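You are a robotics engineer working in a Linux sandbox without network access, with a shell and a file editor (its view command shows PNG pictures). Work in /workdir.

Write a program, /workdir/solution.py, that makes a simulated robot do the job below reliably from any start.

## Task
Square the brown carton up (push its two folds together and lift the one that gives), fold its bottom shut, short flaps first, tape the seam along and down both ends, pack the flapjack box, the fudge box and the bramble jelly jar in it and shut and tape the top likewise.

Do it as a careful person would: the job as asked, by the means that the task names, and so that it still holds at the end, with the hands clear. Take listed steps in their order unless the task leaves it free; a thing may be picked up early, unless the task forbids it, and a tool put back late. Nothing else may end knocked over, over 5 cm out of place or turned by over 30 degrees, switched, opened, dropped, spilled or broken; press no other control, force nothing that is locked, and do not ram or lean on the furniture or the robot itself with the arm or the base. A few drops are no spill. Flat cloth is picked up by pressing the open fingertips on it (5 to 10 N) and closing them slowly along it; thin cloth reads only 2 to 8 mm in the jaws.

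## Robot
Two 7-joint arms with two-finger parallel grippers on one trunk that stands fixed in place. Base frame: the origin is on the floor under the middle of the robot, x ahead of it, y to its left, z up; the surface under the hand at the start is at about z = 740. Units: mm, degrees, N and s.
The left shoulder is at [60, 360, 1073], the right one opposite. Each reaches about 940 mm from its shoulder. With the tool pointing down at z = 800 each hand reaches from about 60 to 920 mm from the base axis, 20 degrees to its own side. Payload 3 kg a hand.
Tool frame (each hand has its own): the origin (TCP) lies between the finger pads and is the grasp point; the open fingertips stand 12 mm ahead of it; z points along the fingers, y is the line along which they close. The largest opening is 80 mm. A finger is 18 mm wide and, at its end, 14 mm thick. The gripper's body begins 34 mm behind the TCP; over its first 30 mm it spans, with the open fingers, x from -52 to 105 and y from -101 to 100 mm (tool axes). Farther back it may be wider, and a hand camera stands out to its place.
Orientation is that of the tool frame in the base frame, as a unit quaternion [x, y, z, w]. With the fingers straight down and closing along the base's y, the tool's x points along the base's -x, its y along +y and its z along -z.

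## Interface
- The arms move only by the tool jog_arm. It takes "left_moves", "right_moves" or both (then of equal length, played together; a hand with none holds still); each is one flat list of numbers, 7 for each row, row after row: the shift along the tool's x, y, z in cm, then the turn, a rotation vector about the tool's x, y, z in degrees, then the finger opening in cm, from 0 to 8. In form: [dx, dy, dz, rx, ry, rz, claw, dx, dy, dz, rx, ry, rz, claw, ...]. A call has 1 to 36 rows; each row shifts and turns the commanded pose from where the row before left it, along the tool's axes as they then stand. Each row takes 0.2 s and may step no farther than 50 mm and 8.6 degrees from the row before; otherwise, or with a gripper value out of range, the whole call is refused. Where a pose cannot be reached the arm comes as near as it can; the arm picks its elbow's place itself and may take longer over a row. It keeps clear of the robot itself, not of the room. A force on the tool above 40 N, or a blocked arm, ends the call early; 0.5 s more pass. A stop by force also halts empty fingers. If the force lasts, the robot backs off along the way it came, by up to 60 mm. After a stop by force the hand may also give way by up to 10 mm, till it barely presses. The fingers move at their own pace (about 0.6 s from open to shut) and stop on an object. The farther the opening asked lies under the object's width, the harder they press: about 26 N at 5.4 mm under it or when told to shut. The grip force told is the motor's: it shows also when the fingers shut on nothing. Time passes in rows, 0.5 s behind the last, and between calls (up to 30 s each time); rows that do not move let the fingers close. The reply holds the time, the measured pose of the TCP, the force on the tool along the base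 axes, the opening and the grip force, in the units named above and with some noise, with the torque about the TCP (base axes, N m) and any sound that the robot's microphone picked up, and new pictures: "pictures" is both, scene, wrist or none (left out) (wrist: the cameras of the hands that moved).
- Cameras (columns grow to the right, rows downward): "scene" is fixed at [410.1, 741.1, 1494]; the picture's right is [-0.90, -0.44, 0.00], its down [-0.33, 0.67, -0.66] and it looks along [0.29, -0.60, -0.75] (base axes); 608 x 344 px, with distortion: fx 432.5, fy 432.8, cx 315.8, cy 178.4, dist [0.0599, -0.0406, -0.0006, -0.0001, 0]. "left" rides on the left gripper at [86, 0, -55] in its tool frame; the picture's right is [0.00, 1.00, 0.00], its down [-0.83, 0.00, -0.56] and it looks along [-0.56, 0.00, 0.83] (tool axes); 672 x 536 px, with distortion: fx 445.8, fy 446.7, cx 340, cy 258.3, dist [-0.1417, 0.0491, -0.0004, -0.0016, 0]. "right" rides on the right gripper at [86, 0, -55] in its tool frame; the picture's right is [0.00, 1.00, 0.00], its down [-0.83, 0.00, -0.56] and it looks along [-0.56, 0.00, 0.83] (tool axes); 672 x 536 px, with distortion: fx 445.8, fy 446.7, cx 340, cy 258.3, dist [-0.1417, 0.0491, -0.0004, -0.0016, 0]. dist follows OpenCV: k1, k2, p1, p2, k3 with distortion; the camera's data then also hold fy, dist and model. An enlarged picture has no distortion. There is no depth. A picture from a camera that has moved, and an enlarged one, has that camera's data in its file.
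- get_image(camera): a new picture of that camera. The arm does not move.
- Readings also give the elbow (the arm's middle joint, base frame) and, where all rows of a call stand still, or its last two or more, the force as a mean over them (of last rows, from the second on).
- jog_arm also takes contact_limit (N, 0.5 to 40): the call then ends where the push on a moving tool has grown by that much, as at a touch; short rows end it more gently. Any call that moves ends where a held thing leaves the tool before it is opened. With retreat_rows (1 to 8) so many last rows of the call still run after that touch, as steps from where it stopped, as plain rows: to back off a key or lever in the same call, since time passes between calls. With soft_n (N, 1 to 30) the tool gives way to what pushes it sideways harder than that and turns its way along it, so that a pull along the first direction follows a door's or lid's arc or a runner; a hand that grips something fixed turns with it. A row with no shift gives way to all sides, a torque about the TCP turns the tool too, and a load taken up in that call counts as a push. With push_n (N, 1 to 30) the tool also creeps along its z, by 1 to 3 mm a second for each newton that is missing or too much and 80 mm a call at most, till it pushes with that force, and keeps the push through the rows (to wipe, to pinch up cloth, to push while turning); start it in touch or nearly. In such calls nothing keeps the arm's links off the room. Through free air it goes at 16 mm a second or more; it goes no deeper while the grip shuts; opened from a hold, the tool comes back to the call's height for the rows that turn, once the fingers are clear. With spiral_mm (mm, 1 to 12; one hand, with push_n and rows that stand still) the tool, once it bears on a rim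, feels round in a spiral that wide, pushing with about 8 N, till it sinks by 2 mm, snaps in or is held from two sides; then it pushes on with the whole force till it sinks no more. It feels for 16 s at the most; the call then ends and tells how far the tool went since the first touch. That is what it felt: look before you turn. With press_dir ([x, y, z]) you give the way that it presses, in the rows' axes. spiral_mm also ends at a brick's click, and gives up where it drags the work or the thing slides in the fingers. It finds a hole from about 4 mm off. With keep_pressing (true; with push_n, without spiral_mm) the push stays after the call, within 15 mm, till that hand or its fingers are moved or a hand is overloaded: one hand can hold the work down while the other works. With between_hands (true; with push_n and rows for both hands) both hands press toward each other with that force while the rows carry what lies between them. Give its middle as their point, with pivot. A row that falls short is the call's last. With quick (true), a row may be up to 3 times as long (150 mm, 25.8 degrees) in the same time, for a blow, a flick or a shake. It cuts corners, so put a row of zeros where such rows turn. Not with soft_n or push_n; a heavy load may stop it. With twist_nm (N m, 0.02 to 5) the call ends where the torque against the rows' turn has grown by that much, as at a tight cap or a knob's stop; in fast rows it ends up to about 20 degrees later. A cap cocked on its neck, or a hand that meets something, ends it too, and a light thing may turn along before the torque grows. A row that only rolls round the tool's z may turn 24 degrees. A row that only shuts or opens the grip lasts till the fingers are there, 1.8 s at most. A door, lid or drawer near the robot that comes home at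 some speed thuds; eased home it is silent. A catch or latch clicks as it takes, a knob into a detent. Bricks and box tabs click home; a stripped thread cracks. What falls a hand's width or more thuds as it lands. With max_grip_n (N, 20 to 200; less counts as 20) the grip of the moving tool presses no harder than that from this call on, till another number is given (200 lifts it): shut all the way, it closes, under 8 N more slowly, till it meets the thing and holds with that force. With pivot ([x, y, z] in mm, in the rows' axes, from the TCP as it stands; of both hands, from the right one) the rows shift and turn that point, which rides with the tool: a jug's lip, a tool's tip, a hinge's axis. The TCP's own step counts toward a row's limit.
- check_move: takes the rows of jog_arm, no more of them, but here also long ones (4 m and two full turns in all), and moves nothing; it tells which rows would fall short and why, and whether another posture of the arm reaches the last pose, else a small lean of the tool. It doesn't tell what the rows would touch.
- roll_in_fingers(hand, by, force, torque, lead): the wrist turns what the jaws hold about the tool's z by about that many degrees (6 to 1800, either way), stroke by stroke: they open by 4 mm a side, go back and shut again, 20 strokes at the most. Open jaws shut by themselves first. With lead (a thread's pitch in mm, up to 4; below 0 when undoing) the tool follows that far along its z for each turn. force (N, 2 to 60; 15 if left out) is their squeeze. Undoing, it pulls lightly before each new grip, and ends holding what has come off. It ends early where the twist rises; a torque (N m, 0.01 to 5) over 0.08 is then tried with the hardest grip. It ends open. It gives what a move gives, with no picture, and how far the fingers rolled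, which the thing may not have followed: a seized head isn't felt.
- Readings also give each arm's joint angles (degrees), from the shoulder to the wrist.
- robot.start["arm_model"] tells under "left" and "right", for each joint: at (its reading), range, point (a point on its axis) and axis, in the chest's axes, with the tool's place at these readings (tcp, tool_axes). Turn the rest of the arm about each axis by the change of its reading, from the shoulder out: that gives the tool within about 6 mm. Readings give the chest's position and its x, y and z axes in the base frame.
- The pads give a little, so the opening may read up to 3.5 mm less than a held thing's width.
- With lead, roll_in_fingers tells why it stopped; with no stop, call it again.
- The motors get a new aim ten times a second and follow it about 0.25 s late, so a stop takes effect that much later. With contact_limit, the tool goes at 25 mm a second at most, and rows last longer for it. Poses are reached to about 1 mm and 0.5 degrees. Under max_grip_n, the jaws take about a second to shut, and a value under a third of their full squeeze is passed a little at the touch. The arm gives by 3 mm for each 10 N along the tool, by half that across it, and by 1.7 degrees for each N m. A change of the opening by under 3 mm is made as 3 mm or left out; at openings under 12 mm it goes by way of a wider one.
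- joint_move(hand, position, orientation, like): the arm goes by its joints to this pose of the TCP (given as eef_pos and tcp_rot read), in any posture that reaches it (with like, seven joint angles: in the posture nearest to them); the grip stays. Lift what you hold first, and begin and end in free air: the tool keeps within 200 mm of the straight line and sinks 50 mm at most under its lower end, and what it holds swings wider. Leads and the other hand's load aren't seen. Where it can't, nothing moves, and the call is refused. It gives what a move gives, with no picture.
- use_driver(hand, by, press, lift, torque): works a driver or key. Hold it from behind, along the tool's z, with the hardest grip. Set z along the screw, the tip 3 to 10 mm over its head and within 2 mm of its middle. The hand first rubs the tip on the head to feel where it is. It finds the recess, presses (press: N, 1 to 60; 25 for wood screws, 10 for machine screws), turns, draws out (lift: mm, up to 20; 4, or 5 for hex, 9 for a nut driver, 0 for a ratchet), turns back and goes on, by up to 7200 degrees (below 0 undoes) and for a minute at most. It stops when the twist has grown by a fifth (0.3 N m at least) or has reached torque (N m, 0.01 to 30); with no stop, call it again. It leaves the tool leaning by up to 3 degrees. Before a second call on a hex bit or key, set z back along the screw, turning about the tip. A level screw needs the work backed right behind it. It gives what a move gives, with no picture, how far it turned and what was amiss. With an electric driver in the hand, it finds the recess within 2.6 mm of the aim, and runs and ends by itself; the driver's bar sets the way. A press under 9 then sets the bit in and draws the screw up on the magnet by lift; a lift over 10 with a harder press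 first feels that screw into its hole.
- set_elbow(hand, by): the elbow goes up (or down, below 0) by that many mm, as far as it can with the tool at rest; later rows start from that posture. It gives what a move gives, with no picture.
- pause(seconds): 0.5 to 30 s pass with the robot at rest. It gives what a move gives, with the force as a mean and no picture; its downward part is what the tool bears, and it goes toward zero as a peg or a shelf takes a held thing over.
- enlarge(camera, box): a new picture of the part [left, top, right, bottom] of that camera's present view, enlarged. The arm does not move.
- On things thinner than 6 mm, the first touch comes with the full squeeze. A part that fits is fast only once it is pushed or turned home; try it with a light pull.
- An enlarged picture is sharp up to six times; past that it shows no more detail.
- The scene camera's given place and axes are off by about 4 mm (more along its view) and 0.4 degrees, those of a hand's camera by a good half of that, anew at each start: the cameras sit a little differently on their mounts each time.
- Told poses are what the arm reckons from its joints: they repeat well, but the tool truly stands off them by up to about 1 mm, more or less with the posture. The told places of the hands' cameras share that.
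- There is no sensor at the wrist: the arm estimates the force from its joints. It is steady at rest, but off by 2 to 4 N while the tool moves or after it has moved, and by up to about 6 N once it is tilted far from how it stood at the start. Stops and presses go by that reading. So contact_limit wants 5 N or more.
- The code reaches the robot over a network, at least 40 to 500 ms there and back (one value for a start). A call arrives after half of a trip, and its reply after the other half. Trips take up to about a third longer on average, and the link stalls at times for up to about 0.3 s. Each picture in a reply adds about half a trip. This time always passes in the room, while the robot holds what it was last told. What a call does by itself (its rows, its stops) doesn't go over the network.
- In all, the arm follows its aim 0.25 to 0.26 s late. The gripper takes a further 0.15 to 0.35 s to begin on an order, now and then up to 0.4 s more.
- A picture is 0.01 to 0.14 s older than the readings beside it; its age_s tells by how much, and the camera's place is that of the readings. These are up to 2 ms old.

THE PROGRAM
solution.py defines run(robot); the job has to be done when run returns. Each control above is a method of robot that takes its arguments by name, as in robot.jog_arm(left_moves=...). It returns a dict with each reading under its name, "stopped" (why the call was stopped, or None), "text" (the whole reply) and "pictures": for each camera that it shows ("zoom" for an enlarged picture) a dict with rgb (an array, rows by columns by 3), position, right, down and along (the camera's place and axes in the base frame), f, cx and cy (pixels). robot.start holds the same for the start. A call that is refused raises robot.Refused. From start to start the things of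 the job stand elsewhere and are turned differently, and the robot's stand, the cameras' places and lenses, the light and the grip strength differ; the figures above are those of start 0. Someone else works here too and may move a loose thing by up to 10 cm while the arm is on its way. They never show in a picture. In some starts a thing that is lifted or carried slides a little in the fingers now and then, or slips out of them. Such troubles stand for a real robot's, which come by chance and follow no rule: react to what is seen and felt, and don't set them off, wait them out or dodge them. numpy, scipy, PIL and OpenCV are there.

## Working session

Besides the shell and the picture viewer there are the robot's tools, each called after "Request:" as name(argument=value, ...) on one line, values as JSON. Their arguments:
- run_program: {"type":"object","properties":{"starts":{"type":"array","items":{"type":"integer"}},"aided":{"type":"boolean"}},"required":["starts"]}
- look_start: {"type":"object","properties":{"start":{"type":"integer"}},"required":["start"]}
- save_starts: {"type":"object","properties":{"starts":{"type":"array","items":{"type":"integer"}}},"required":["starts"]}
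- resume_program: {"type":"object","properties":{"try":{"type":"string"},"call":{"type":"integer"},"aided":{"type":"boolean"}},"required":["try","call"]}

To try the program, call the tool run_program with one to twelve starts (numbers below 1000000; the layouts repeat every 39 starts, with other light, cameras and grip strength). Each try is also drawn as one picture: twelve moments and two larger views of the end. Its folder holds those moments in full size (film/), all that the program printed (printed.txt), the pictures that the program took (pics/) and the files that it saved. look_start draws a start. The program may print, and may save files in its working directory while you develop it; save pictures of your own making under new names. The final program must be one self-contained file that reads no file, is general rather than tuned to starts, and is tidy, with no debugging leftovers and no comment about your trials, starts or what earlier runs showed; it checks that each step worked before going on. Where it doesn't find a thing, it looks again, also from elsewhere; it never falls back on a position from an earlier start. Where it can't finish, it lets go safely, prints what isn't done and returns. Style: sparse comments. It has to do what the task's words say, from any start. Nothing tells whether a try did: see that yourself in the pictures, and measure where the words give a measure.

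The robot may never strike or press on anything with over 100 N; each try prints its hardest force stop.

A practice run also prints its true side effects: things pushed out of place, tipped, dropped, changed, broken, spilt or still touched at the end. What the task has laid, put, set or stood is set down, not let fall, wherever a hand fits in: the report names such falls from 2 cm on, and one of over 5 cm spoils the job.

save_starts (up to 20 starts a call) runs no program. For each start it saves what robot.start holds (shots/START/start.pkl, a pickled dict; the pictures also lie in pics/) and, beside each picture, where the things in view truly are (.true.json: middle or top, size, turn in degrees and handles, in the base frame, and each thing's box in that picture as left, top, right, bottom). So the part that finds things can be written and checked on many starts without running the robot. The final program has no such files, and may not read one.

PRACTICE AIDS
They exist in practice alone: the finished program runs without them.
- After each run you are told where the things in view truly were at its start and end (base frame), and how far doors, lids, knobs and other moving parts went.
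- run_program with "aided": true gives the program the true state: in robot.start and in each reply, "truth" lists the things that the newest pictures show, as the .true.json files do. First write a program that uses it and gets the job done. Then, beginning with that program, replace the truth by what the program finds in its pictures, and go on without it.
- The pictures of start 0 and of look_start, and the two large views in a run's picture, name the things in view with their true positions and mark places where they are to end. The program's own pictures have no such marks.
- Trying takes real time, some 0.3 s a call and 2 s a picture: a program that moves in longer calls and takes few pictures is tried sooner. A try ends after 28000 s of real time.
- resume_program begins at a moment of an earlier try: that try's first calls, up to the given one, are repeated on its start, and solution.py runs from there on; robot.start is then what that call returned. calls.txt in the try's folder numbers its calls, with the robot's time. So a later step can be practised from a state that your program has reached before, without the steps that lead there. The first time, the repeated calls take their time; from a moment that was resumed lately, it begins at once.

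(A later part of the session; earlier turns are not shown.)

```bash
cd /workdir; sed -n 1,470p src/50_job.py
```

```text
# Fingers down, camera to the hand's own side.
OUTWARD = {h: facing(-Z, SIDE[h] * Y) for h in HANDS}
# From the fingertips' edge on the side away from the camera, and on its side, to the TCP.
FROM_EDGE, FROM_CAMERA_EDGE = shift(9, 0, -12), shift(-9, 0, -12)
CARRY_LEVEL = BOARD_LEVEL + 260
TABLE_LOW, TABLE_HIGH = (-200, -450, -800), (900, 460, -BOARD_SIZE[2])
FOOTPRINT = Box(ORIGIN, (-135, -84, 0), (135, 84, 60)).points(20)
PITCHES = [(-65,), (-80,), (-48,)]
STEEP_STYLES, LEVEL_STYLES = list(itertools.product((0, -35, 35), (45, 55))), [(pitch, 77) for pitch in (10, -20, 35, -50)]
OPEN_TIPS, SHUT_TIPS = [(-9, 0, 12), (9, 0, 12)], corners((-9, -14, 12), (9, 14, 12))

# The tape gun: its roller from its pose, and the hand from the roller.
ROLLER = shift(141.5, -50.5, Gun.height)
GRIP = shift(-176, 33.5, 3) @ turn(Y, 193)
SLANTS = (74, 66, 58)
TAPE_DEPTHS = {'far': 7.5, 'seam': 6, 'near': 7, 'blade': 7}
GUN_BALLS = [(*apply(inv(ROLLER @ GRIP), (x, y, Gun.height)), r) for x, y, r in (
    *[(35 + 26 * cos(a), 10 + 26 * sin(a), 35) for a in range(0, 360, 60)], (133, -45, 30), (95, -30, 35), (-100, -17, 27), (-138, -17, 33))]


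def leaning(h, angle):
    """Fingers down and inward, the wrist leaning to the hand's own side."""
    return turn(X, -SIDE[h] * angle) @ OUTWARD[h]


def viewing(target, bearing, slope, distance):
    """The hand whose camera sees the target from that bearing, `slope` degrees off the vertical."""
    return shift(target) @ turn(Z, bearing) @ turn(Y, slope) @ shift(0, 0, distance) @ turn(X, 180) @ turn(Y, 34) @ shift(-86, 0, 55)


def on_flap(frame, h, angle, r, gap, R, tips=OPEN_TIPS, half=WIDTH, wall=LONG_WALL, inside=False):
    """The hand, turned like R, with its tips on the flap of its own side, r from the crease."""
    along, normal = vec(0, -SIDE[h] * sin(angle), cos(angle)), vec(0, SIDE[h] * cos(angle), sin(angle))
    point = vec(0, SIDE[h] * half, wall) + r * along + (-gap if inside else gap + CARD) * normal
    tips, normal = apply(R, tips), -normal if inside else normal
    return frame @ shift(point - tips.mean(0) - normal * ((tips - tips.mean(0)) @ normal).min()) @ R


def both(make, *values):
    return {h: [make(h, *np.atleast_1d(v)) for v in values] for h in HANDS}


def part(plan, first, last=None):
    return {h: path[first:last] for h, path in plan.items()}


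def in_turns(legs):
    """One plan from legs that the hands make one after the other."""
    plan = {h: [next(path[0] for hand, path in legs if hand == h)] for h in HANDS[::-1]}
    for hand, path in legs:
        for h in HANDS:
            plan[h] += path if h == hand else plan[h][-1:] * len(path)
    return plan


def squaring_plan(flat, goal, inward, stretch):
    """The right hand is a stop at its fold. The left lifts the other fold and takes it past square.
    The hands in `inward` begin leaning over the carton, clear of what stands beside it; `stretch` tilts the left for reach."""
    def fold(h, angle, squeeze=0, lift=0):
        frame = blend(flat, goal @ shift(0, WIDTH, 0), np.interp(angle, [6, 70], [0, 1])) @ shift(0, 0, lift)
        first = -20 * (h in inward)
        if h == 'right':
            lean = np.interp(angle, [13, 33, 86], [first, 0, 36])
            y = -2 * WIDTH - CARD * sin(angle) + squeeze + min(lean, 0) / 10
            return frame @ shift(0, y, 2 + 18 * sin(max(lean, 0))) @ leaning(h, lean) @ FROM_EDGE
        # The near finger pushes the fold; the far one steps on to the upper wall and takes over.
        lean = np.interp(angle, [6, 28], [first, 0])
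        tilt = np.interp(angle, [54, 68, 78, 86, 110], [stretch, 15, 15, 7.5, 0])
        depth = np.interp(angle, [13, 54, 64, 78, 86, 110, 132], [5 - 7 * sin(stretch), 5, 9, 9, 12, 3, 2])
        yaw = np.interp(angle, [68, 78], [0, -20])
        y, z = 2 * LENGTH * cos(angle) + CARD * sin(min(angle, 90)) - lean / 10, 2 * CARD + 2 * LENGTH * sin(angle)
        return frame @ shift(-30, y - squeeze, z - depth) @ turn(Z, yaw) @ turn(Y, -tilt) @ leaning(h, lean) @ shift(9, 30, -12)

    steps = [(0, 10), (6, 10), (13, 6), (28, 3), (42, 2), (54, 2), (61, 1), (68, 1), (73, 1), (78, 1), 86]
    plan = both(fold, (0, -7, 110), (0, -7, 20), (0, -7), *steps)
    plan['left'] += [fold('left', a) for a in (93, 101, 110, 118, 125, 132)]
    plan['left'] += [fold('left', *a) for a in ((90, -2, 12), (88, -30, 30), (88, -130, 60))]
    plan['right'] += [fold('right', 86, -15, 10), fold('right', 86, -120, 230)]
    return plan


def tipping_path(carton, here, there, h, pitch):
    """Level fingers squeeze the long walls and tip the carton away by 90 degrees."""
    ends = [LONG_WALL + (CARD if flaps == SHUT else FLAP) for flaps in (carton.down, carton.up)]
    hull = corners((-LENGTH - CARD, 0, -ends[0]), (LENGTH + CARD, 0, ends[1]))
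    start, x, z = (90, -30, 20) if carton.lying else (0, -60, 30)

    def hold(t, lift, gap, up=0):
        height = lift - apply(turn(Y, start + 90 * t), hull)[:, 2].min()
        return (blend(here, there, t) @ shift(0, 0, height + up) @ turn(Y, 90 * t) @ shift(x, SIDE[h] * (WIDTH + CARD + gap), z)
                @ turn(Y, pitch) @ leaning(h, 77) @ turn(Z, 180) @ FROM_CAMERA_EDGE)

    turning = [(t, 8, -6) for t in np.linspace(0, 1, 10)]
    return [hold(*a) for a in ((0, 0, 50, 150), (0, 0, 22), (0, 0, -6), *turning, (1, 0, -6), (1, 0, 8), (1, 0, 30, 25), (1, 0, 50, 150))]


def sliding_path(carton, there, h, pitch, lean):
    R = turn(Y, pitch) @ leaning(h, lean) @ (turn(Z, 180) @ FROM_CAMERA_EDGE if lean > 50 else FROM_EDGE)
    hold = -6 if lean > 70 else -2
    return [blend(carton.pose, there, t) @ shift(0, SIDE[h] * (WIDTH + CARD + gap), carton.height + 15 + up) @ R
            for t, gap, up in ((0, 60, 100), (0, 18, 0), (0, hold, 0), (.5, hold, 0), (1, hold, 0), (1, 15, 0), (1, 60, 100))]


def spreading_plan(frame):
    def press(h, angle, gap=0, lift=0):
        return shift(0, 0, lift) @ on_flap(frame, h, -angle, 58, gap, leaning(h, 18), inside=True)

    return both(press, (0, 14, 110), (0, 14), *range(0, 106, 15), 80, 60, 40, (30, 10, 90))


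def short_flaps_plan(frame):
    def press(h, angle, gap=0, lift=0):
        R = turn(Z, -76) @ leaning(h, 22) @ turn(Z, 180)
        r = np.interp(angle, [0, 45, 90, 120], [64, 52, 42, 48])
        return shift(0, 0, lift) @ on_flap(frame @ turn(Z, 90), h, angle, r, gap, R, SHUT_TIPS, LENGTH, SHORT_WALL)

    return both(press, (0, 18, 60), (0, 18), *np.linspace(0, 120, 11), 100, 80, 60, 30, (0, 18, 60))


def long_flaps_plan(frame):
    def press(h, angle, gap=0, lift=0):
        lean = np.interp(angle, [-20, 0, 30, 60], [-8, 0, 28, 42])
        if angle > 0:
            return shift(0, 0, lift) @ on_flap(frame, h, angle, np.interp(angle, [30, 90], [68, 54]), gap, leaning(h, lean))
        # A push under a splayed flap would lift the carton, so the fingers' sides take its edge.
        edge = vec(0, SIDE[h] * (WIDTH + gap - FLAP * sin(angle) + CARD * cos(angle)), LONG_WALL + FLAP * cos(angle) + lift)
        return frame @ shift(edge) @ leaning(h, lean) @ shift(9, 0, np.interp(angle, [-70, 0], [1, 9]))

    return both(press, (-75, 22, 110), (-75, 22), *range(-75, 76, 15), 95, 75, 60, 45, (30, 8), (30, 70, 70))


def pinning_legs(frame):
    """The left fingers keep the short flaps down till the first long flap is over them."""
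    pins = [frame @ shift(0, 60, SHORT_WALL + CARD + 12 + z) @ OUTWARD['left'] for z in (80, 50, -21)]
    return [('left', pins), ('right', long_flaps_plan(frame)['right'][:-5]), ('left', pins[::-1])]


def taping_legs(frame, slant, depths=TAPE_DEPTHS):
    """The strip starts on the far wall and ends on the near one, the roller aimed so deep into each face.
    On the near wall the gun leans by `slant`. The left hand keeps the carton down."""
    end, top = LENGTH + CARD + ROLLER_RADIUS, LONG_WALL + CARD + ROLLER_RADIUS
    far, seam, near, blade = depths.values()

    def roller(*steps):
        return 'right', [frame @ shift(x, 0, z) @ turn(Y, -tilt) @ facing(-Y, -Z) @ GRIP for x, z, tilt in steps]

    def astride(z, y=0):
        return frame @ shift(-65, y, LONG_WALL + CARD + z) @ turn(Y, -25) @ facing(-Z, -X) @ FROM_CAMERA_EDGE

    def beside(z, y=58):
        return frame @ shift(-10, y, LONG_WALL + CARD + z) @ leaning('left', 40) @ FROM_CAMERA_EDGE

    return {'above': ('left', [astride(95), astride(60)]),
            'hold': ('left', [astride(-6)]),
            'come': roller((end + 30, 150, -20), (end + 16, 14, -37)),
            'far': roller((end - far, 13, -37)),
            'up': roller((end - far, 46, -37)),
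            'over': roller((end + 1, 56, -34), (end + 4, top + 8, -24), (end - 17, top + 8, -5), (end - 19, top - seam, -3)),
            'begin': roller((45, top - seam, 3)),
            'aside': ('left', [astride(45), astride(60, 110), beside(45, 110), beside(15)]),
            'steady': ('left', [beside(-6)]),
            'along': roller((0, top - seam, 10), (30 - end, top - seam, 20), (14 - end, top - seam, 28)),
            'round': roller((-7 - end, top - 3, 48), (-8 - end, 45, slant)),
            'near': roller((near - end, 45, slant)),
            'down': roller((near - end, 13, slant)),
            'cut': roller((near - 2 - end, 13, 52), (near - 4 - end, 13, 53 - 2 * blade)),
            'off': roller((-20 - end, 17, 53 - 2 * blade)),
            'let go': ('left', [beside(15), beside(110, 150)]),
            'leave': roller((-25 - end, 110, 20))}


def righting_plan(frame, x):
    """The left fingertips push the roller of a gun that has sagged in the grip back to its place."""
    hand = shift(x, 0, 175) @ facing(-Y, -Z) @ GRIP
    ends = [apply(hand @ turn(Y, sag) @ inv(GRIP), (-4, 0, -Gun.height)) for sag in (42, 30, 20, 10, 0, 15, 42)]
    return {'right': [frame @ hand] * len(ends), 'left': [frame @ shift(end) @ leaning('left', 55) @ FROM_EDGE for end in ends]}


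def gun_path(place, skew=0):
    """The hand on its way down to the gun's handle, leaning by `skew` away from the wall."""
    return [place @ shift(0, min(z, 55) * sin(skew), z) @ ROLLER @ GRIP @ turn(X, skew) for z in (260, 200, 55, 25, 0)]


def picking_path(good, hold):
    T = good.middle(good.pose, good.form) @ hold
    home = shift(-40, 0, 0)
    return [raised(home @ T @ shift(0, 0, -60), CARRY_LEVEL - 60), T @ shift(0, 0, -40), T, shift(0, 0, 50) @ T, raised(home @ T, CARRY_LEVEL)]


class Job:
    def __init__(self, robot):
        self.bot = Bot(robot)
        self.board, self.flat, self.carton, self.gun = Board(), Flat(), Carton(), Gun()
        self.goods = [Good('flapjack box', 'green', 115, 50, 40), Good('fudge box', 'pink', 85, 48, 36),
                      Jar('bramble jelly jar', 'red', 52, 52, 63).lies(False)]
        self.about = [self.flat, self.gun, *self.goods]
        self.eyes, self.missed, self.laid = Eyes(self.bot, self.board), [], False
        self.work = self.gun_place = self.held = None

    def furniture(self):
        B = self.board.pose
        return [Box(B, (-355, -2000, -800), (2000, -443, 2000)), Box(B, (-2000, -2000, -800), (2000, -620, 2000)),
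                Box(B, TABLE_LOW, TABLE_HIGH), Box(B, (-1500, 470, -800), (20, 2000, 28)),
                Box(B, (-440, 590, 0), (-120, 920, 180)), Box(B, (480, -500, 0), (900, 500, 850)),
                Box(ORIGIN, (-185, -485, 0), (215, 485, 745)), Box(ORIGIN, (-180, -30, 0), (-118, 30, 2000))]

    def solids(self, *but):
        leaflet = Box(self.board.pose @ shift(203, 0, -12) @ turn(Y, -55), (0, -100, -200), (325, 450, 0))
        return [leaflet] + [solid for thing in self.about if thing not in but for solid in thing.solids()]

    def ease(self, plan, opening, *but):
        return self.bot.ease(plan, dict.fromkeys(HANDS, opening), self.furniture(), self.solids(*but))

    def pairings(self, path, styles, opening, *but):
        """Each hand has its own best styles of a path. Gives how well the best pair goes, and pairs to try."""
        ranks = []
        for h in HANDS:
            scores = []
            for style in styles:
                scores.append(self.ease({h: path(h, *style)}, opening, *but))
                if scores[-1] > .75:
                    break
            ranks.append((max(scores), [styles[i] for i in np.argsort(scores)[::-1][:2]]))
        return min(score for score, _ in ranks), list(itertools.product(*[best for _, best in ranks]))

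    def ready(self, plans, opening=None, thing=None, moves=False, again=True):
        grip = opening if isinstance(opening, dict) else dict.fromkeys(HANDS if opening is not None else (), opening)
        own = thing.solids() if thing else []
        try:
            return self.bot.ready(plans, grip, self.furniture(), self.solids(thing), *(((), own) if moves else (own, ())), .25 * again)
        except NoWay:
            if not again:
                raise
        for h in HANDS:
            with contextlib.suppress(NoWay):
                self.rest(h)
        return self.ready(plans, opening, thing, moves, False)

    def rest(self, *hands):
        for h in hands:
            shoulder = self.bot.arm[h].shoulder
            x, y, _ = self.board.pose[:3, 3] - shoulder
            ahead = planar(*shoulder[:2], np.degrees(np.arctan2(y, x)), BOARD_LEVEL + 340)
            self.ready([{h: [ahead @ turn(Z, SIDE[h] * aside) @ planar(400, 0, -SIDE[h] * yaw) @ facing(-Z, -X)]}
                        for aside in (45, 30, 15, 0) for yaw in (0, 60)], again=False)

    def view_of(self, h, target, bearings, slopes, distance):
        """The view of a hand's camera from the first of these places that it gets to, as a list that may be empty."""
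        try:
            self.ready([{h: [viewing(target, bearing, slope, distance)]} for bearing in bearings for slope in slopes], 80)
        except (NoWay, Stopped):
            return []
        return [self.eyes.view(h)]

    def views_of(self, thing, number, target=None):
        """Another number gives other views."""
        target, views = thing.pose[:3, 3] + thing.height * Z if target is None else target, []
        for h in thing.watchers:
            if not self.bot.load[h] and not (views and isinstance(thing, Good)):
                bearings = np.roll([125, 160, 90, 195, 60], -number) * SIDE[h] + yaw_of(self.board.pose)
                views += self.view_of(h, target, bearings, thing.slopes, thing.range * (1 + .1 * number))
        return views

    def find(self, thing, views, centre, reach):
        covers = [solid for good in self.goods[:2] if good in self.about for solid in good.solids()]
        return bool(views) and self.eyes.find(thing, views, centre, reach, covers)

    def sees(self, thing):
        views = []
        for number in range(3):
            views += self.views_of(thing, number)
            if self.find(thing, views, thing.pose, [120 + 60 * number] * 2):
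                return True
        return False

    def locate(self, thing):
        if not self.sees(thing):
            raise Trouble('the %s is not to be seen' % thing.name)

    def confirm(self, thing):
        """Looks from where the hands are."""
        hands = [h for h in HANDS if apart(self.bot.aim[h], thing.pose, 0) < 300 and (h == 'left' or self.gun in self.about)]
        return not hands or self.eyes.unmoved(thing, [self.eyes.view(h) for h in hands])

    def expect(self, fault, *state):
        """Looks whether the carton has come into this state."""
        carton, before = self.carton, copy.copy(self.carton)
        carton.becomes(*state)
        stayed = self.eyes.stayed(carton, before) if self.sees(carton) else np.ones(5, bool)
        if stayed.any():
            form = np.where(stayed, before.form, carton.form)
            carton.becomes(before.up, before.down, before.lying)
            carton.form = form
            raise Trouble(fault)

    def find_board(self):
        """The flat carton is found first; it tells the cameras' casts and where to seek the board."""
        bot, eyes, flat = self.bot, self.eyes, self.flat
        views, scene = [eyes.view(h, bot.robot.start) for h in HANDS], eyes.view('scene', bot.robot.start)
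        seeds = [planar(x, y, yaw, BOARD_LEVEL) for x in range(350, 900, 80) for y in range(-700, 700, 80) for yaw in range(-60, 61, 30)]
        for twist in (40, -80, 40, None):
            fits = []
            for warmth in (.07, -.07, 0):
                for h in HANDS:
                    eyes.cameras[h].cast = np.float32([warmth, -warmth])
                fits.append(Finder(flat, views).find(seeds, self.board))
            if any(fits):
                break
            if twist is None:
                raise Trouble('the flat carton is not to be seen')
            bot.move({h: [shift(0, 0, 30) @ bot.aim[h] @ turn(Z, twist)] for h in HANDS})
            views += [eyes.view(h) for h in HANDS]
        flat.pose = max(filter(None, fits), key=lambda found: found.count).pose
        balance(views + [scene], flat)
        self.board.pose = Finder(self.board, views + [scene], flat.solids()).search(self.board.seeds(flat.pose, (100, 200)), (), 50)[1]
        return views

    def survey(self):
        """Finds everything, and from several views of board and carton how the hands' cameras sit."""
        board, flat = self.board, self.flat
        first, views = self.find_board(), []
        for h in HANDS:
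            bearings = vec(125, 160, 90, 195, 60) * SIDE[h] + yaw_of(board.pose)
            for target, order, distance in ((flat.pose[:3, 3], 0, 450), (flat.pose[:3, 3], 2, 450), (apply(board.pose, 300 * SIDE[h] * Y), 1, 380)):
                views += self.view_of(h, target, np.roll(bearings, -order), flat.slopes, distance)
        balance(first + views, board)
        if not self.find(flat, views, flat.pose, (120, 120)):
            self.locate(flat)
        finder = Finder(board, first + views, flat.solids())
        guesses = [(finder, finder.search([board.pose], (), 30)[1], (), ()), (Finder(flat, flat.views), flat.pose, (), ())]
        fits = fit(guesses, cameras=[self.eyes.cameras[h] for h in HANDS], reaches=(12, 8, 5, 4, 3))
        if not fits[0].sure:
            raise Trouble('the packing board is not to be seen')
        board.pose, flat.pose = (found.pose for found in fits)
        self.note('survey %.2f %.2f' % (fits[0].share, fits[1].share))
        for thing in self.about[1:]:
            for v, u in ((0, 300), (0, -300), (100, 380), (0, 0), (None, None)):
                if self.find(thing, views, board.pose, (240, 500)):
                    break
                if u is None:
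                    raise Trouble('the %s is not to be seen' % thing.name)
                views = views[-6:] + self.views_of(thing, 2, apply(board.pose, (v, u, 0)))

    def approach(self, thing, make, opening, options=((),), moves=False, lead=0):
        """Goes to the start of the plan that `make` gives for one of the options, and `lead` steps on,
        and looks from there whether the thing is still in its place."""
        doubted = None
        for _ in range(4):
            plans = [make(*option) for option in options]
            k = self.ready(plans, opening, thing, moves)
            if lead:
                self.bot.move(part(plans[k], 1, 1 + lead), step=30)
            if (doubted is not None and apart(doubted, thing.pose, 1) < 4) or self.confirm(thing):
                return make(*options[k])
            if lead:
                self.bot.move(part(plans[k], 0, 1))
            doubted = thing.pose
            self.locate(thing)
        raise Trouble('the %s does not stay in its place' % thing.name)

    def approach_both(self, path, styles, opening):
        options = self.pairings(path, styles, opening, self.carton)[1]
        return self.approach(self.carton, lambda *pair: {h: path(h, *s) for h, s in zip(HANDS, pair)}, opening, options, True)

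    def taping_ease(self, frame, *but, slant=SLANTS[-1]):
        self.bot.holds('right', balls=GUN_BALLS)
        ease = self.ease(in_turns(taping_legs(frame, slant).values()), 22, *but)
        self.bot.holds('right')
        return ease

    def taping_eases(self, place):
        carton = self.carton
        yield margin(FOOTPRINT, [carton.pose, place], self.solids(carton)) / 20
        yield self.taping_ease(place @ shift(0, 0, carton.height), carton, self.gun)
        yield 2 * self.pairings(partial(sliding_path, carton, place), STEEP_STYLES, 80, carton)[0]

    def working_eases(self, place):
        bottom, top = (place @ shift(0, 0, LONG_WALL + z) for z in (FLAP, CARD))
        yield np.interp(margin(FOOTPRINT, [place], self.solids(self.flat, *self.goods)), [5, 40], [0, 1])
        yield np.interp(margin(FOOTPRINT, [place], self.solids(self.flat)), [-30, 30, 50, 75], [.1, .4, .45, 1])
        yield self.taping_ease(top, *self.about)
        yield self.taping_ease(bottom, self.flat, self.gun)
        for lying in (False, True):
            sample = Carton()
            sample.becomes(SHUT, OPEN, lying)
            yield self.pairings(partial(tipping_path, sample, place, place), PITCHES, 40, self.flat)[0]
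        for frame in (bottom, top):
            yield self.ease(in_turns(pinning_legs(frame)), 80, self.flat)
            yield 3 * self.ease(short_flaps_plan(frame), 0, self.flat)

    def best_place(self, likely, eases):
        """The place on the board whose least ease is greatest; the farther the search goes from the likely one, the less will do."""
        board, best = self.board.pose, (0, None)
        places = [board @ planar(v, u, yaw) for v in (-35, -60, -82, -104) for u in (115, *range(-20, 251, 30)) for yaw in range(-36, 61, 6)]
        for count, place in enumerate(sorted(places, key=partial(apart, likely))):
            score = 1
            for ease in eases(place):
                score = min(score, ease)
                if score <= best[0]:
                    break
            else:
                best = score, place
                self.bot.note('station', ii(apply(inv(board), place[:3, 3])), round(yaw_of(inv(board) @ place)), count, '%.2f' % score)
            if best[0] > max(.1, .65 - count / 120):
                break
        if not best[0]:
            raise Trouble('there is no place on the board where both arms can work')
        return best[1]

    def choose_station(self):
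        """The place where both arms can do all the work on the carton."""
        board, slant = self.board.pose, -yaw_of(self.board.pose)
        v = np.interp(np.linalg.norm(board[:2, 3]), [590, 690], [-35, -82]) - slant / 2
        self.work = self.best_place(board @ planar(v, 10 + 2.3 * slant, 1.4 * slant - 20), self.working_eases)

    def choose_squaring(self):
        """Where the flat carton must lie to be squared up, where it then ends, and which hands lean inward."""
        board, flat, near, best = self.board.pose, self.flat.pose, self.solids(self.flat), (0,)
        outline, tube = self.flat.parts(ORIGIN, ())[0].points(20), corners((-130, -84, 10), (130, 84, 40))
        v0, u0 = apply(inv(board), flat[:3, 3])[:2]
        v1, u1 = apply(inv(board), self.work[:3, 3])[:2]
        order = -1 if abs(yaw_of(board)) > 25 else 1
        for stretch, v, u in itertools.product((0, 15)[::order], (v0, *(-20, -75)[::order]), (u0, -18, -33, 0, -48)):
            start = flat if (v, u) == (v0, u0) else board @ planar(v, u, 0)
            way = 1 if start is flat else margin(outline, [blend(flat, start, .3), start], near) / 5
            for goal in (board @ planar(v1, u1, 0), board @ planar(-120, 115, 0)):
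                for inward in ((), ('right',), ('left',), HANDS):
                    plan = squaring_plan(start, goal, inward, stretch)
                    score = min(way, margin(tube, [goal], near) / 10, self.bot.freedom(plan, dict.fromkeys(HANDS, 60), [], near))
                    if score > .55:
                        break
                # Under a leaning left finger the fold gives less readily.
                score = min(score, .5) if 'left' in inward else score
                if score > best[0]:
                    best = max(best, (min(score, self.ease(plan, 60, self.flat)), start, goal, inward, stretch), key=lambda b: b[0])
                    self.bot.note('squaring', round(v), round(u), ii(apply(inv(board), goal[:3, 3])), inward, stretch, '%.2f %.2f' % (score, best[0]))
                if best[0] > .55:
                    return best[1:]
        if not best[0]:
            raise Trouble('there is no room to square the carton up')
        return best[1:]

    def drag_flat(self, there):
        def make(yaw, h):
            here, press = self.flat.pose, planar(0, LENGTH - WIDTH, yaw, 12) @ facing(-Z, -X)
            return {h: [shift(0, 0, z) @ T @ press for T, z in ((here, 150), (here, 25), (here, 4), (there, 4), (there, 150))]}

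        (h, path), = self.approach(self.flat, make, 80, list(itertools.product((0, 60, -60), HANDS))).items()
        self.bot.go(h, path[1], grip=80)
        self.bot.go(h, path[2], step=7)
        self.note('pressed')
        self.bot.go(h, path[3], step=10)
        self.bot.go(h, path[4])
        self.flat.pose = there
        self.locate(self.flat)

    def square_up(self):
        bot = self.bot
        for attempt in range(3):
            start, *style = self.choose_squaring()
            if apart(start, self.flat.pose) > 4:
                self.drag_flat(start)
            else:
                break
        plan = self.approach(self.flat, lambda: squaring_plan(self.flat.pose, *style), 60)
        with self.trying():
            bot.move(part(plan, 1, 3), dict.fromkeys(HANDS, 60), step=25)
            self.note('tare')
            bot.move(part(plan, 3, 5), step=5)
```

```bash
cd /workdir; sed -n 471,920p src/50_job.py
```

```text
            self.note('lift')
            bot.move(part(plan, 5, 14), step=12, swing=4, leeway=8)
            self.note('open')
            bot.go('right', *plan['right'][14:], step=30, leeway=40)
            bot.go('left', *plan['left'][14:20], step=12, leeway=15)
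            self.note('over')
            bot.wait(14)
            bot.go('left', *plan['left'][18:13:-1], *plan['left'][20:], step=20, leeway=40)
        self.about[0], self.carton.pose = self.carton, style[0]
        self.carton.becomes(OPEN, OPEN, lying=True)
        if not self.sees(self.carton) or abs(self.carton.form[0]) > 15:
            self.about[0] = self.flat
            self.locate(self.flat)
            raise Trouble('the carton did not square up')
        self.note('squared')

    def slide(self, there):
        """Only level fingers hold the carton well enough to move it lengthwise."""
        bot, carton, path = self.bot, self.carton, partial(sliding_path, self.carton, there)
        level = not carton.lying and abs(apply(inv(carton.pose), there[:3, 3])[0]) > 8 and self.pairings(path, LEVEL_STYLES, 80, carton)[0] > .2
        plan = self.approach_both(path, LEVEL_STYLES if level else STEEP_STYLES, 80)
        bot.move(part(plan, 1, 2), dict.fromkeys(HANDS, 80), step=30)
        bot.move(part(plan, 2, 6), step=8, swing=4)
        bot.move(part(plan, 6), step=35)
        carton.pose = there
        self.locate(carton)
        self.note('slid')

    def tip_over(self):
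        bot, carton = self.bot, self.carton

        def path(h, pitch):
            return tipping_path(carton, carton.pose, self.work, h, pitch)

        if apart(carton.pose, self.work) > 20 and self.pairings(path, PITCHES, 40, carton)[0] < .3:
            self.slide(self.work)
        plan = self.approach_both(path, PITCHES, 40)
        with self.trying():
            bot.move(part(plan, 1, 2), dict.fromkeys(HANDS, 40), step=30)
            self.note('tare')
            bot.move(part(plan, 2, 3), step=8)
            self.note('squeezed')
            bot.move(part(plan, 3, -4), step=20, swing=5, leeway=5)
            self.note('turned')
            bot.move(part(plan, -4, -2), step=5, leeway=5)
            bot.move(part(plan, -2), step=35, leeway=40)
        carton.pose = self.work
        self.expect('the carton did not tip over', *((carton.down, carton.up) if carton.lying else (carton.up, carton.down, True)))
        self.note('tipped')

    def spread_long_flaps(self):
        bot, carton = self.bot, self.carton
        if apart(carton.pose, self.work) > 20:
            self.slide(self.work)
        plan = self.approach(carton, lambda: spreading_plan(carton.frame), 60)
        bot.move(part(plan, 1, 2), dict.fromkeys(HANDS, 60), step=25)
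        bot.move(part(plan, 2, -4), step=12)
        bot.wait(3)
        bot.move(part(plan, -4), step=25)
        self.expect('the long flaps did not stay spread', SPREAD)
        self.note('spread')

    def fold_short_flaps(self):
        """Each flap is bent past shut and held, so that it stays low."""
        bot, carton = self.bot, self.carton
        plan = self.approach(carton, lambda: short_flaps_plan(carton.frame), 0)
        bot.move(part(plan, 1, 2), dict.fromkeys(HANDS, 0), step=20)
        bot.move(part(plan, 2, -5), step=12, leeway=15)
        self.note('short')
        bot.wait(4)
        bot.move(part(plan, -5), step=25)
        self.expect('the short flaps did not stay folded', TUCKED)
        self.note('rest')

    def fold_long_flaps(self):
        bot, carton = self.bot, self.carton
        self.approach(carton, lambda: in_turns(pinning_legs(carton.frame)), {'left': 80, 'right': 60})
        pins, plan = pinning_legs(carton.frame)[0][1], long_flaps_plan(carton.frame)
        if max(carton.form[1::2]) > 20:
            pins = pins[:1] * 3
        bot.go('left', *pins[1:], grip=80, step=15)
        self.note('pinned')
        for h in HANDS[::-1]:
            if h == 'left':
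                carton.form = (*carton.form[:3], AJAR[0], carton.form[4])
                bot.go(h, pins[1], pins[0])
                self.ready([{h: plan[h]}], 60, carton, again=False)
            bot.go(h, *plan[h][1:3], grip=60, step=30)
            bot.go(h, *plan[h][3:-5], step=12)
            self.note('long')
        bot.wait(3)
        bot.move(part(plan, -5), step=25)
        self.expect('the long flaps did not stay folded', AJAR)
        self.note('rest')

    def grasp(self, thing, h, lift, width, balls=()):
        """Shuts the fingers on the thing and lifts it."""
        bot = self.bot
        bot.go(h, bot.aim[h], grip=0)
        bot.wait(1)
        if abs(bot.width(h) - width) > 7:
            bot.go(h, bot.aim[h], lift[0], grip=width + 24, step=10)
            raise Trouble('the fingers did not get the %s' % thing.name)
        self.about.remove(thing)
        bot.holds(h, thing.solids(), balls)
        self.held = h, thing, [*lift[::-1], bot.aim[h]]
        bot.go(h, lift[0], step=10)
        bot.go(h, *lift[1:], step=25)
        self.note('%s %.1f %.1f' % (thing.name, bot.width(h), bot.now[h + '_grasp_force']))
        self.feel_load(width)

    def feel_load(self, width):
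        if self.bot.width(self.held[0]) < width - 10:
            raise Dropped('the %s slipped out of the fingers' % self.held[1].name)

    def set_down(self, path):
        """Lowers what is held along the path, lets go and draws the hand back."""
        bot, h = self.bot, self.held[0]
        bot.go(h, *path[1:-1], step=30)
        bot.go(h, path[-1], step=8)
        self.note('down')
        bot.go(h, path[-1], grip=bot.width(h) + (23 if self.held[1] is self.gun else 14))
        bot.wait(.5)
        bot.holds(h)
        self.held = None
        bot.go(h, *path[-2::-1], step=30)

    def put_back(self):
        h, thing, path = self.held
        self.ready([{h: path}])
        self.set_down(path)
        self.about.append(thing)
        self.note('put back')

    def take_gun(self):
        """A gun that lies too near the wall for an upright hand is taken aslant and laid a little farther off first."""
        bot, gun = self.bot, self.gun
        for _ in range(3):
            self.locate(gun)
            skew = next((a for a in (0, 12) if self.ease({'right': gun_path(gun.pose, a)}, 45, gun) > .2), 24)
            path = self.approach(gun, lambda: {'right': gun_path(gun.pose, skew)[1:]}, 45, lead=1)['right']
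            if self.gun_place is None:
                self.gun_place = gun.pose @ shift(0, 1.3 * skew, 0)
            bot.go('right', *path[1:], grip=45, step=20)
            self.grasp(gun, 'right', [path[2], shift(0, 0, 60) @ path[0]], 22, GUN_BALLS)
            gun.pose, self.held = self.gun_place, ('right', gun, gun_path(self.gun_place))
            if not skew:
                return
            self.put_back()
        raise Trouble('the tape gun is out of reach')

    def return_gun(self):
        if not self.held:
            self.locate(self.gun)
            if apart(self.gun.pose, self.gun_place, 1.5) > 30:
                self.take_gun()
        if self.held:
            self.put_back()
        self.gun_place = None

    def gun_sits_right(self):
        self.feel_load(22)
        return self.eyes.shows_roller(self.bot.measured('right') @ inv(GRIP), self.eyes.view('left'))

    def right_gun(self):
        plans = [righting_plan(self.carton.frame, x) for x in (0, 50, -50)]
        path = plans[self.ready(plans, {'left': 0})]['left']
        self.bot.go('left', *path[1:-2], grip=0, step=8)
        self.bot.wait(.5)
        self.note('righted')
        self.bot.go('left', *path[-2:], step=30)

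    def bring_gun(self):
        """A gun that has slid in the fingers is pushed right, or else taken anew. Gives the slant for the near wall:
        a greater one twists the gun less in a weak grip, but may cramp the arm."""
        carton = self.carton
        eases = [self.taping_ease(carton.frame, carton, self.gun, slant=slant) for slant in SLANTS]
        for last in (False, False, True):
            self.take_gun()
            enough = eases[-1] * np.interp(self.bot.now['right_grasp_force'], [22, 36], [.5, .95])
            slant = next(slant for slant, ease in zip(SLANTS, eases) if ease >= enough)
            self.note('slant %d' % slant)
            plan = self.approach(carton, lambda: in_turns(taping_legs(carton.frame, slant).values()), {'left': 80})
            if self.gun_sits_right():
                return slant
            self.right_gun()
            self.ready([plan], {'left': 80}, carton, again=False)
            if self.gun_sits_right() or last:
                return slant
            self.put_back()

    def lay_tape(self, slant):
        """True if the tape was heard to unwind on every face and to be cut. Where it is not heard, the gun presses harder."""
        bot, carton = self.bot, self.carton
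        paces = {'above': 45, 'come': 30, 'far': 5, 'aside': 30, 'along': 10, 'near': 4, 'off': 20, 'let go': 40, 'leave': 30}
        faces = {'far': 'far', 'up': 'far', 'begin': 'seam', 'along': 'seam', 'near': 'near', 'down': 'near', 'cut': 'blade'}
        depths, whole = dict(TAPE_DEPTHS), True
        legs = partial(taping_legs, carton.frame, slant, depths)
        for name in legs():
            h, path = legs()[name]
            bot.go(h, *path, grip={'above': 80, 'aside': 70}.get(name), step=paces.get(name, 8), swing=5 if h == 'right' else 8)
            while name in faces and ('snap' if name == 'cut' else 'rip') not in bot.now.get('heard', ''):
                if depths[faces[name]] >= 13:
                    whole = False
                    break
                depths[faces[name]] += 2
                self.note('deeper')
                bot.go(h, legs()[name][1][-1])
            self.feel_load(22)
            self.note(name)
            if name == 'far' and not whole:
                bot.go(h, *legs()['come'][1][::-1], step=20)
                raise Trouble('the tape did not take on the far wall')
        return whole

    def tape(self):
        carton = self.carton
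        if not self.laid:
            if self.taping_ease(carton.frame, carton, self.gun) < .3:
                place = self.best_place(carton.pose, self.taping_eases)
                if apart(place, carton.pose) > 8:
                    self.slide(place)
            self.laid = self.lay_tape(self.bring_gun())
        self.return_gun()
        whole, self.laid = self.laid, False
        self.expect('the tape does not hold the flaps', SHUT)
        self.note('taped')
        if not (whole and self.eyes.taped(carton)):
            raise Trouble('the tape does not lie along the seam and down both ends')

    def handling_ease(self, good, h, path):
        opening = good.size[1] + 14
        tops = [*self.board.solids(), Box(self.board.pose, TABLE_LOW, TABLE_HIGH)]
        return self.ease({h: path}, opening, good) if margin(hand_points(opening), path, tops) > 3 else 0

    def has_missed(self, T):
        return any(np.abs(T - miss).max() < 8 and np.linalg.norm(rotvec(T, miss)) < .1 for miss in self.missed)

    def picks(self, good, holds, hands):
        """The holds and hands with which the good is easy to take, the best first."""
        found = []
        for hold, h in itertools.product(holds, hands):
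            path = picking_path(good, hold)
            found.append((min(self.handling_ease(good, h, path), .16 if self.has_missed(path[2]) else 1), hold, h))
            if sum(score > .6 for score, *_ in found) == 3:
                break
        return [pick for score, *pick in sorted(found, key=lambda f: -min(f[0], .6)) if score > .15]

    def carry(self, good, picks, places):
        """Takes the good by one of the picks and lets it go at the end of one of the paths that `places` gives for that hold."""
        (h, path), = self.approach(good, lambda hold, h: {h: picking_path(good, hold)}, good.size[1] + 14, picks, lead=1).items()
        hold = inv(good.middle(good.pose, good.form)) @ path[2]
        self.missed.append(path[2])
        self.bot.go(h, *path[1:3], step=15)
        self.grasp(good, h, path[3:], good.size[1])
        self.missed[-1] = places(hold)[0][-1]
        path = self.approach(self.about[0], lambda k: {h: places(hold)[k]}, None, [(k,) for k in range(len(places(hold)))])[h]
        self.feel_load(good.size[1])
        self.set_down(path)
        self.missed.pop()
        T = path[-1] @ inv(hold)
        good.pose, good.form = planar(*T[:2, 3], yaw_of(T), BOARD_LEVEL), (0, 0, T[2, 3] - good.height - BOARD_LEVEL)
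        self.note('placed')

    def packing_holds(self, good):
        if isinstance(good, Jar):
            return [] if good.lying else [planar(0, 0, a, good.height - 5) @ facing(-Z, -X) for a in (0, -45, 45, -90, 90, 180)]
        return [planar(x, 0, a, good.height - 6) @ turn(Y, -20) @ facing(-Z, X) for x in (0, -12, 12) for a in (180, 0)]

    def packing_paths(self, good, hold=None):
        """The boxes go one on the other in the middle, the only place where the hand fits in; the jar stands beside them."""
        flapjack, fudge, jar = self.goods
        floor = self.carton.frame @ shift(0, 0, -LONG_WALL)
        if good is jar:
            ends = [[floor @ shift(x, 0, z) @ facing(-Z, -X) for x, z in ((53, 100), (57, 72.5))]]
        else:
            level, hold = good.height + (flapjack.size[2] if good is fudge else 0), self.packing_holds(good)[1]
            ends = [[floor @ planar(x, 5 * side, 90 * side, level + z) @ hold for x, z in ((0, 25), (-6, 2))] for side in (1, -1)]
        return [[raised(end[0], CARRY_LEVEL)] + end for end in ends]

    @contextlib.contextmanager
    def foreseeing(self):
        """Within this, the carton is taken to stand at the place of work, ready to be packed."""
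        real, self.carton = (self.about[0], self.carton), Carton()
        self.about[0], self.carton.pose = self.carton, self.work
        self.carton.becomes(SPREAD, SHUT)
        try:
            yield
        finally:
            self.about[0], self.carton = real

    def free_spot(self, good, hold, h, hands):
        """A path that stands the good on a free spot where one of the hands can take it for packing."""
        sample = type(good)(good.name, good.colours[0], *good.size)
        with self.foreseeing():
            near = self.carton.solids() + [Box(self.work, FOOTPRINT.min(0) - 15, FOOTPRINT.max(0) + 15)]
        near += self.solids(good)
        spots = [self.board.pose @ shift(v, u, 0) for v in range(-130, 131, 65) for u in range(-180, 361, 45)]
        rooms = [margin([(0, 0, 5), (0, 0, 150)], [T], near) for T in spots]
        for k, yaw in itertools.product(np.argsort(rooms)[:-17:-1], range(0, 360, 45)):
            sample.pose = spots[k] @ turn(Z, yaw)
            T = sample.pose @ shift(0, 0, good.height + 1.5) @ hold
            path = [raised(T, CARRY_LEVEL), shift(0, 0, 30) @ T, T]
            free = margin(sample.solids()[0].points(15), [ORIGIN], near) > 18
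            if free and not self.has_missed(T) and self.handling_ease(good, h, path) > .4:
                with self.foreseeing():
                    if any(self.handling_ease(good, hand, picking_path(sample, grip)) > .3
                           for hand in hands for grip in self.packing_holds(sample)[:2]):
                        return path

    def set_aside(self, good, hands):
        """Stands the good upright where it is easier to take. False if it cannot be."""
        if good.lying:
            holds = [shift(0, 0, z) @ turn(Y, -tilt) @ shift(0, 0, 8) @ facing(-Z, X) for tilt, z in ((62, 0), (68, 2), (73, 4), (77, 8))]
        elif isinstance(good, Jar):
            holds = [planar(0, 0, a, good.height - 12) @ turn(Y, tilt) @ facing(-Z, X) for tilt in (0, -25, -45) for a in range(0, 360, 45)]
        else:
            holds = [planar(x * good.size[0], 0, a, good.height - 10) @ turn(X, skew) @ turn(Y, tilt) @ facing(-Z, X)
                     for skew in (0, 10, -10, 20, -20) for x in (0, -.25, .25) for tilt in (0, -25, -45) for a in (0, 180)]
        for pick in self.picks(good, holds, HANDS):
            path = self.free_spot(good, *pick, hands)
            if path:
                self.carry(good, [pick], lambda hold: [path])
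                self.about.append(good)
                self.locate(good)
                return True
        return False

    def packers(self, good):
        return [h for h in HANDS if any(self.ease({h: path}, 50, self.carton, *self.goods) > .15 for path in self.packing_paths(good))]

    def is_awkward(self, good):
        """Whether the good is in the carton's way, or could not be taken from beside its spread flaps."""
        room = margin(FOOTPRINT, [self.work], good.solids())
        self.bot.note('room', good.name, round(room))
        with self.foreseeing():
            return room < 20 or room < 170 and not (good.lying or self.picks(good, self.packing_holds(good), self.packers(good)))

    def make_room(self):
        for good in filter(self.is_awkward, self.goods):
            with self.foreseeing():
                hands = self.packers(good)
            for _ in range(3):
                with self.trying():
                    self.locate(good)
                    self.set_aside(good, hands)
                    break

    def put_in(self, good):
        hands = self.packers(good)
        self.locate(good)
        for _ in range(3):
            picks = self.picks(good, self.packing_holds(good), hands)
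            if picks:
                return self.carry(good, picks, partial(self.packing_paths, good))
            # Either the good itself is set aside, or what stands in the way.
            near = sorted((other for other in self.goods if other in self.about), key=lambda other: apart(other.pose, good.pose, 0))
            if not any(self.set_aside(other, hands) for other in near[:2]):
                break
        raise Trouble('the %s is out of reach' % good.name)

    def pack(self, good):
        carton, eyes = self.carton, self.eyes
        if good in self.about:
            self.put_in(good)
        hands = sorted(HANDS, key=lambda h: apart(self.bot.aim[h], carton.pose, 0))
        if eyes.shows(good, carton, [eyes.view(hands[0])]):
            return
        for h in hands:
            if eyes.shows(good, carton, self.view_of(h, carton.frame[:3, 3], vec(125, 160, 90) * SIDE[h] + yaw_of(carton.pose), (20, 30), 330)):
                return
        self.about.append(good)
        raise Trouble('the %s does not show in the carton' % good.name)

    def recover(self, trouble):
        """Takes the hands off the work; what one of them still holds is put back."""
        bot = self.bot
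        if self.held and (isinstance(trouble, Dropped) or bot.width(self.held[0]) < 10):
            h, thing, path = self.held
            thing.pose = shift(*(bot.aim[h] - path[-1])[:2, 3], 0) @ thing.pose
            if thing is self.gun or min(solid.distance(thing.pose[:3, 3] + 20 * Z) for solid in self.carton.solids()) > 0:
                self.about.append(thing)
            bot.holds(h)
            bot.opening[h], self.held = 80, None
        for h in HANDS:
            with contextlib.suppress(Trouble):
                back = bot.aim[h] @ shift(0, 0, -20)
                bot.go(h, back, raised(back, max(back[2, 3], min(back[2, 3] + 120, CARRY_LEVEL + 40))), step=20)
        if self.held:
            self.put_back()

    def let_go(self):
        """Lowers what is held till it touches, and leaves it there."""
        bot, h = self.bot, self.held[0]
        with contextlib.suppress(Stopped):
            bot.go(h, raised(bot.aim[h], BOARD_LEVEL), step=12, contact_limit=8)
        bot.go(h, bot.aim[h], shift(0, 0, 150) @ bot.aim[h], grip=80, step=10)
        bot.holds(h)

    @contextlib.contextmanager
    def trying(self):
        """For moves that must not be made twice: if one goes wrong they end, and the look that follows tells what came of them."""
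        try:
            yield
        except Trouble as trouble:
            self.note('TROUBLE (trying) %s' % trouble)
            self.recover(trouble)

    def persist(self, step):
        """A step is tried three times, and more often if things only slip."""
        patience = 6
        while True:
            try:
                return step()
            except Trouble as trouble:
                self.note('TROUBLE %s' % trouble)
                self.recover(trouble)
                patience -= 1 if isinstance(trouble, Dropped) else 2
                if patience <= 0:
                    raise

    def do(self):
        closing = [self.fold_short_flaps, self.fold_long_flaps]
        stages = [('square the carton up', [self.survey, self.choose_station, self.make_room, self.square_up]),
                  ('fold the bottom shut', [self.tip_over, self.spread_long_flaps, *closing]), ('tape the bottom', [self.tape]),
                  ('turn the carton over', [self.tip_over, self.tip_over, self.make_room, self.spread_long_flaps]),
                  *[('pack the ' + good.name, [partial(self.pack, good)]) for good in self.goods],
                  ('fold the top shut', closing), ('tape the top', [self.tape])]
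        try:
            while stages:
                for step in stages[0][1]:
                    self.persist(step)
                del stages[0]
        except (Trouble, self.bot.robot.Refused) as trouble:
            print('Stopped: %s. Not done: %s.' % (trouble, ', '.join(name for name, _ in stages)))
        with contextlib.suppress(Trouble, self.bot.robot.Refused):
            if self.held:
                self.let_go()
            if self.board.pose is not None:
                self.rest(*HANDS)


def run(robot):
    Job(robot).do()
```

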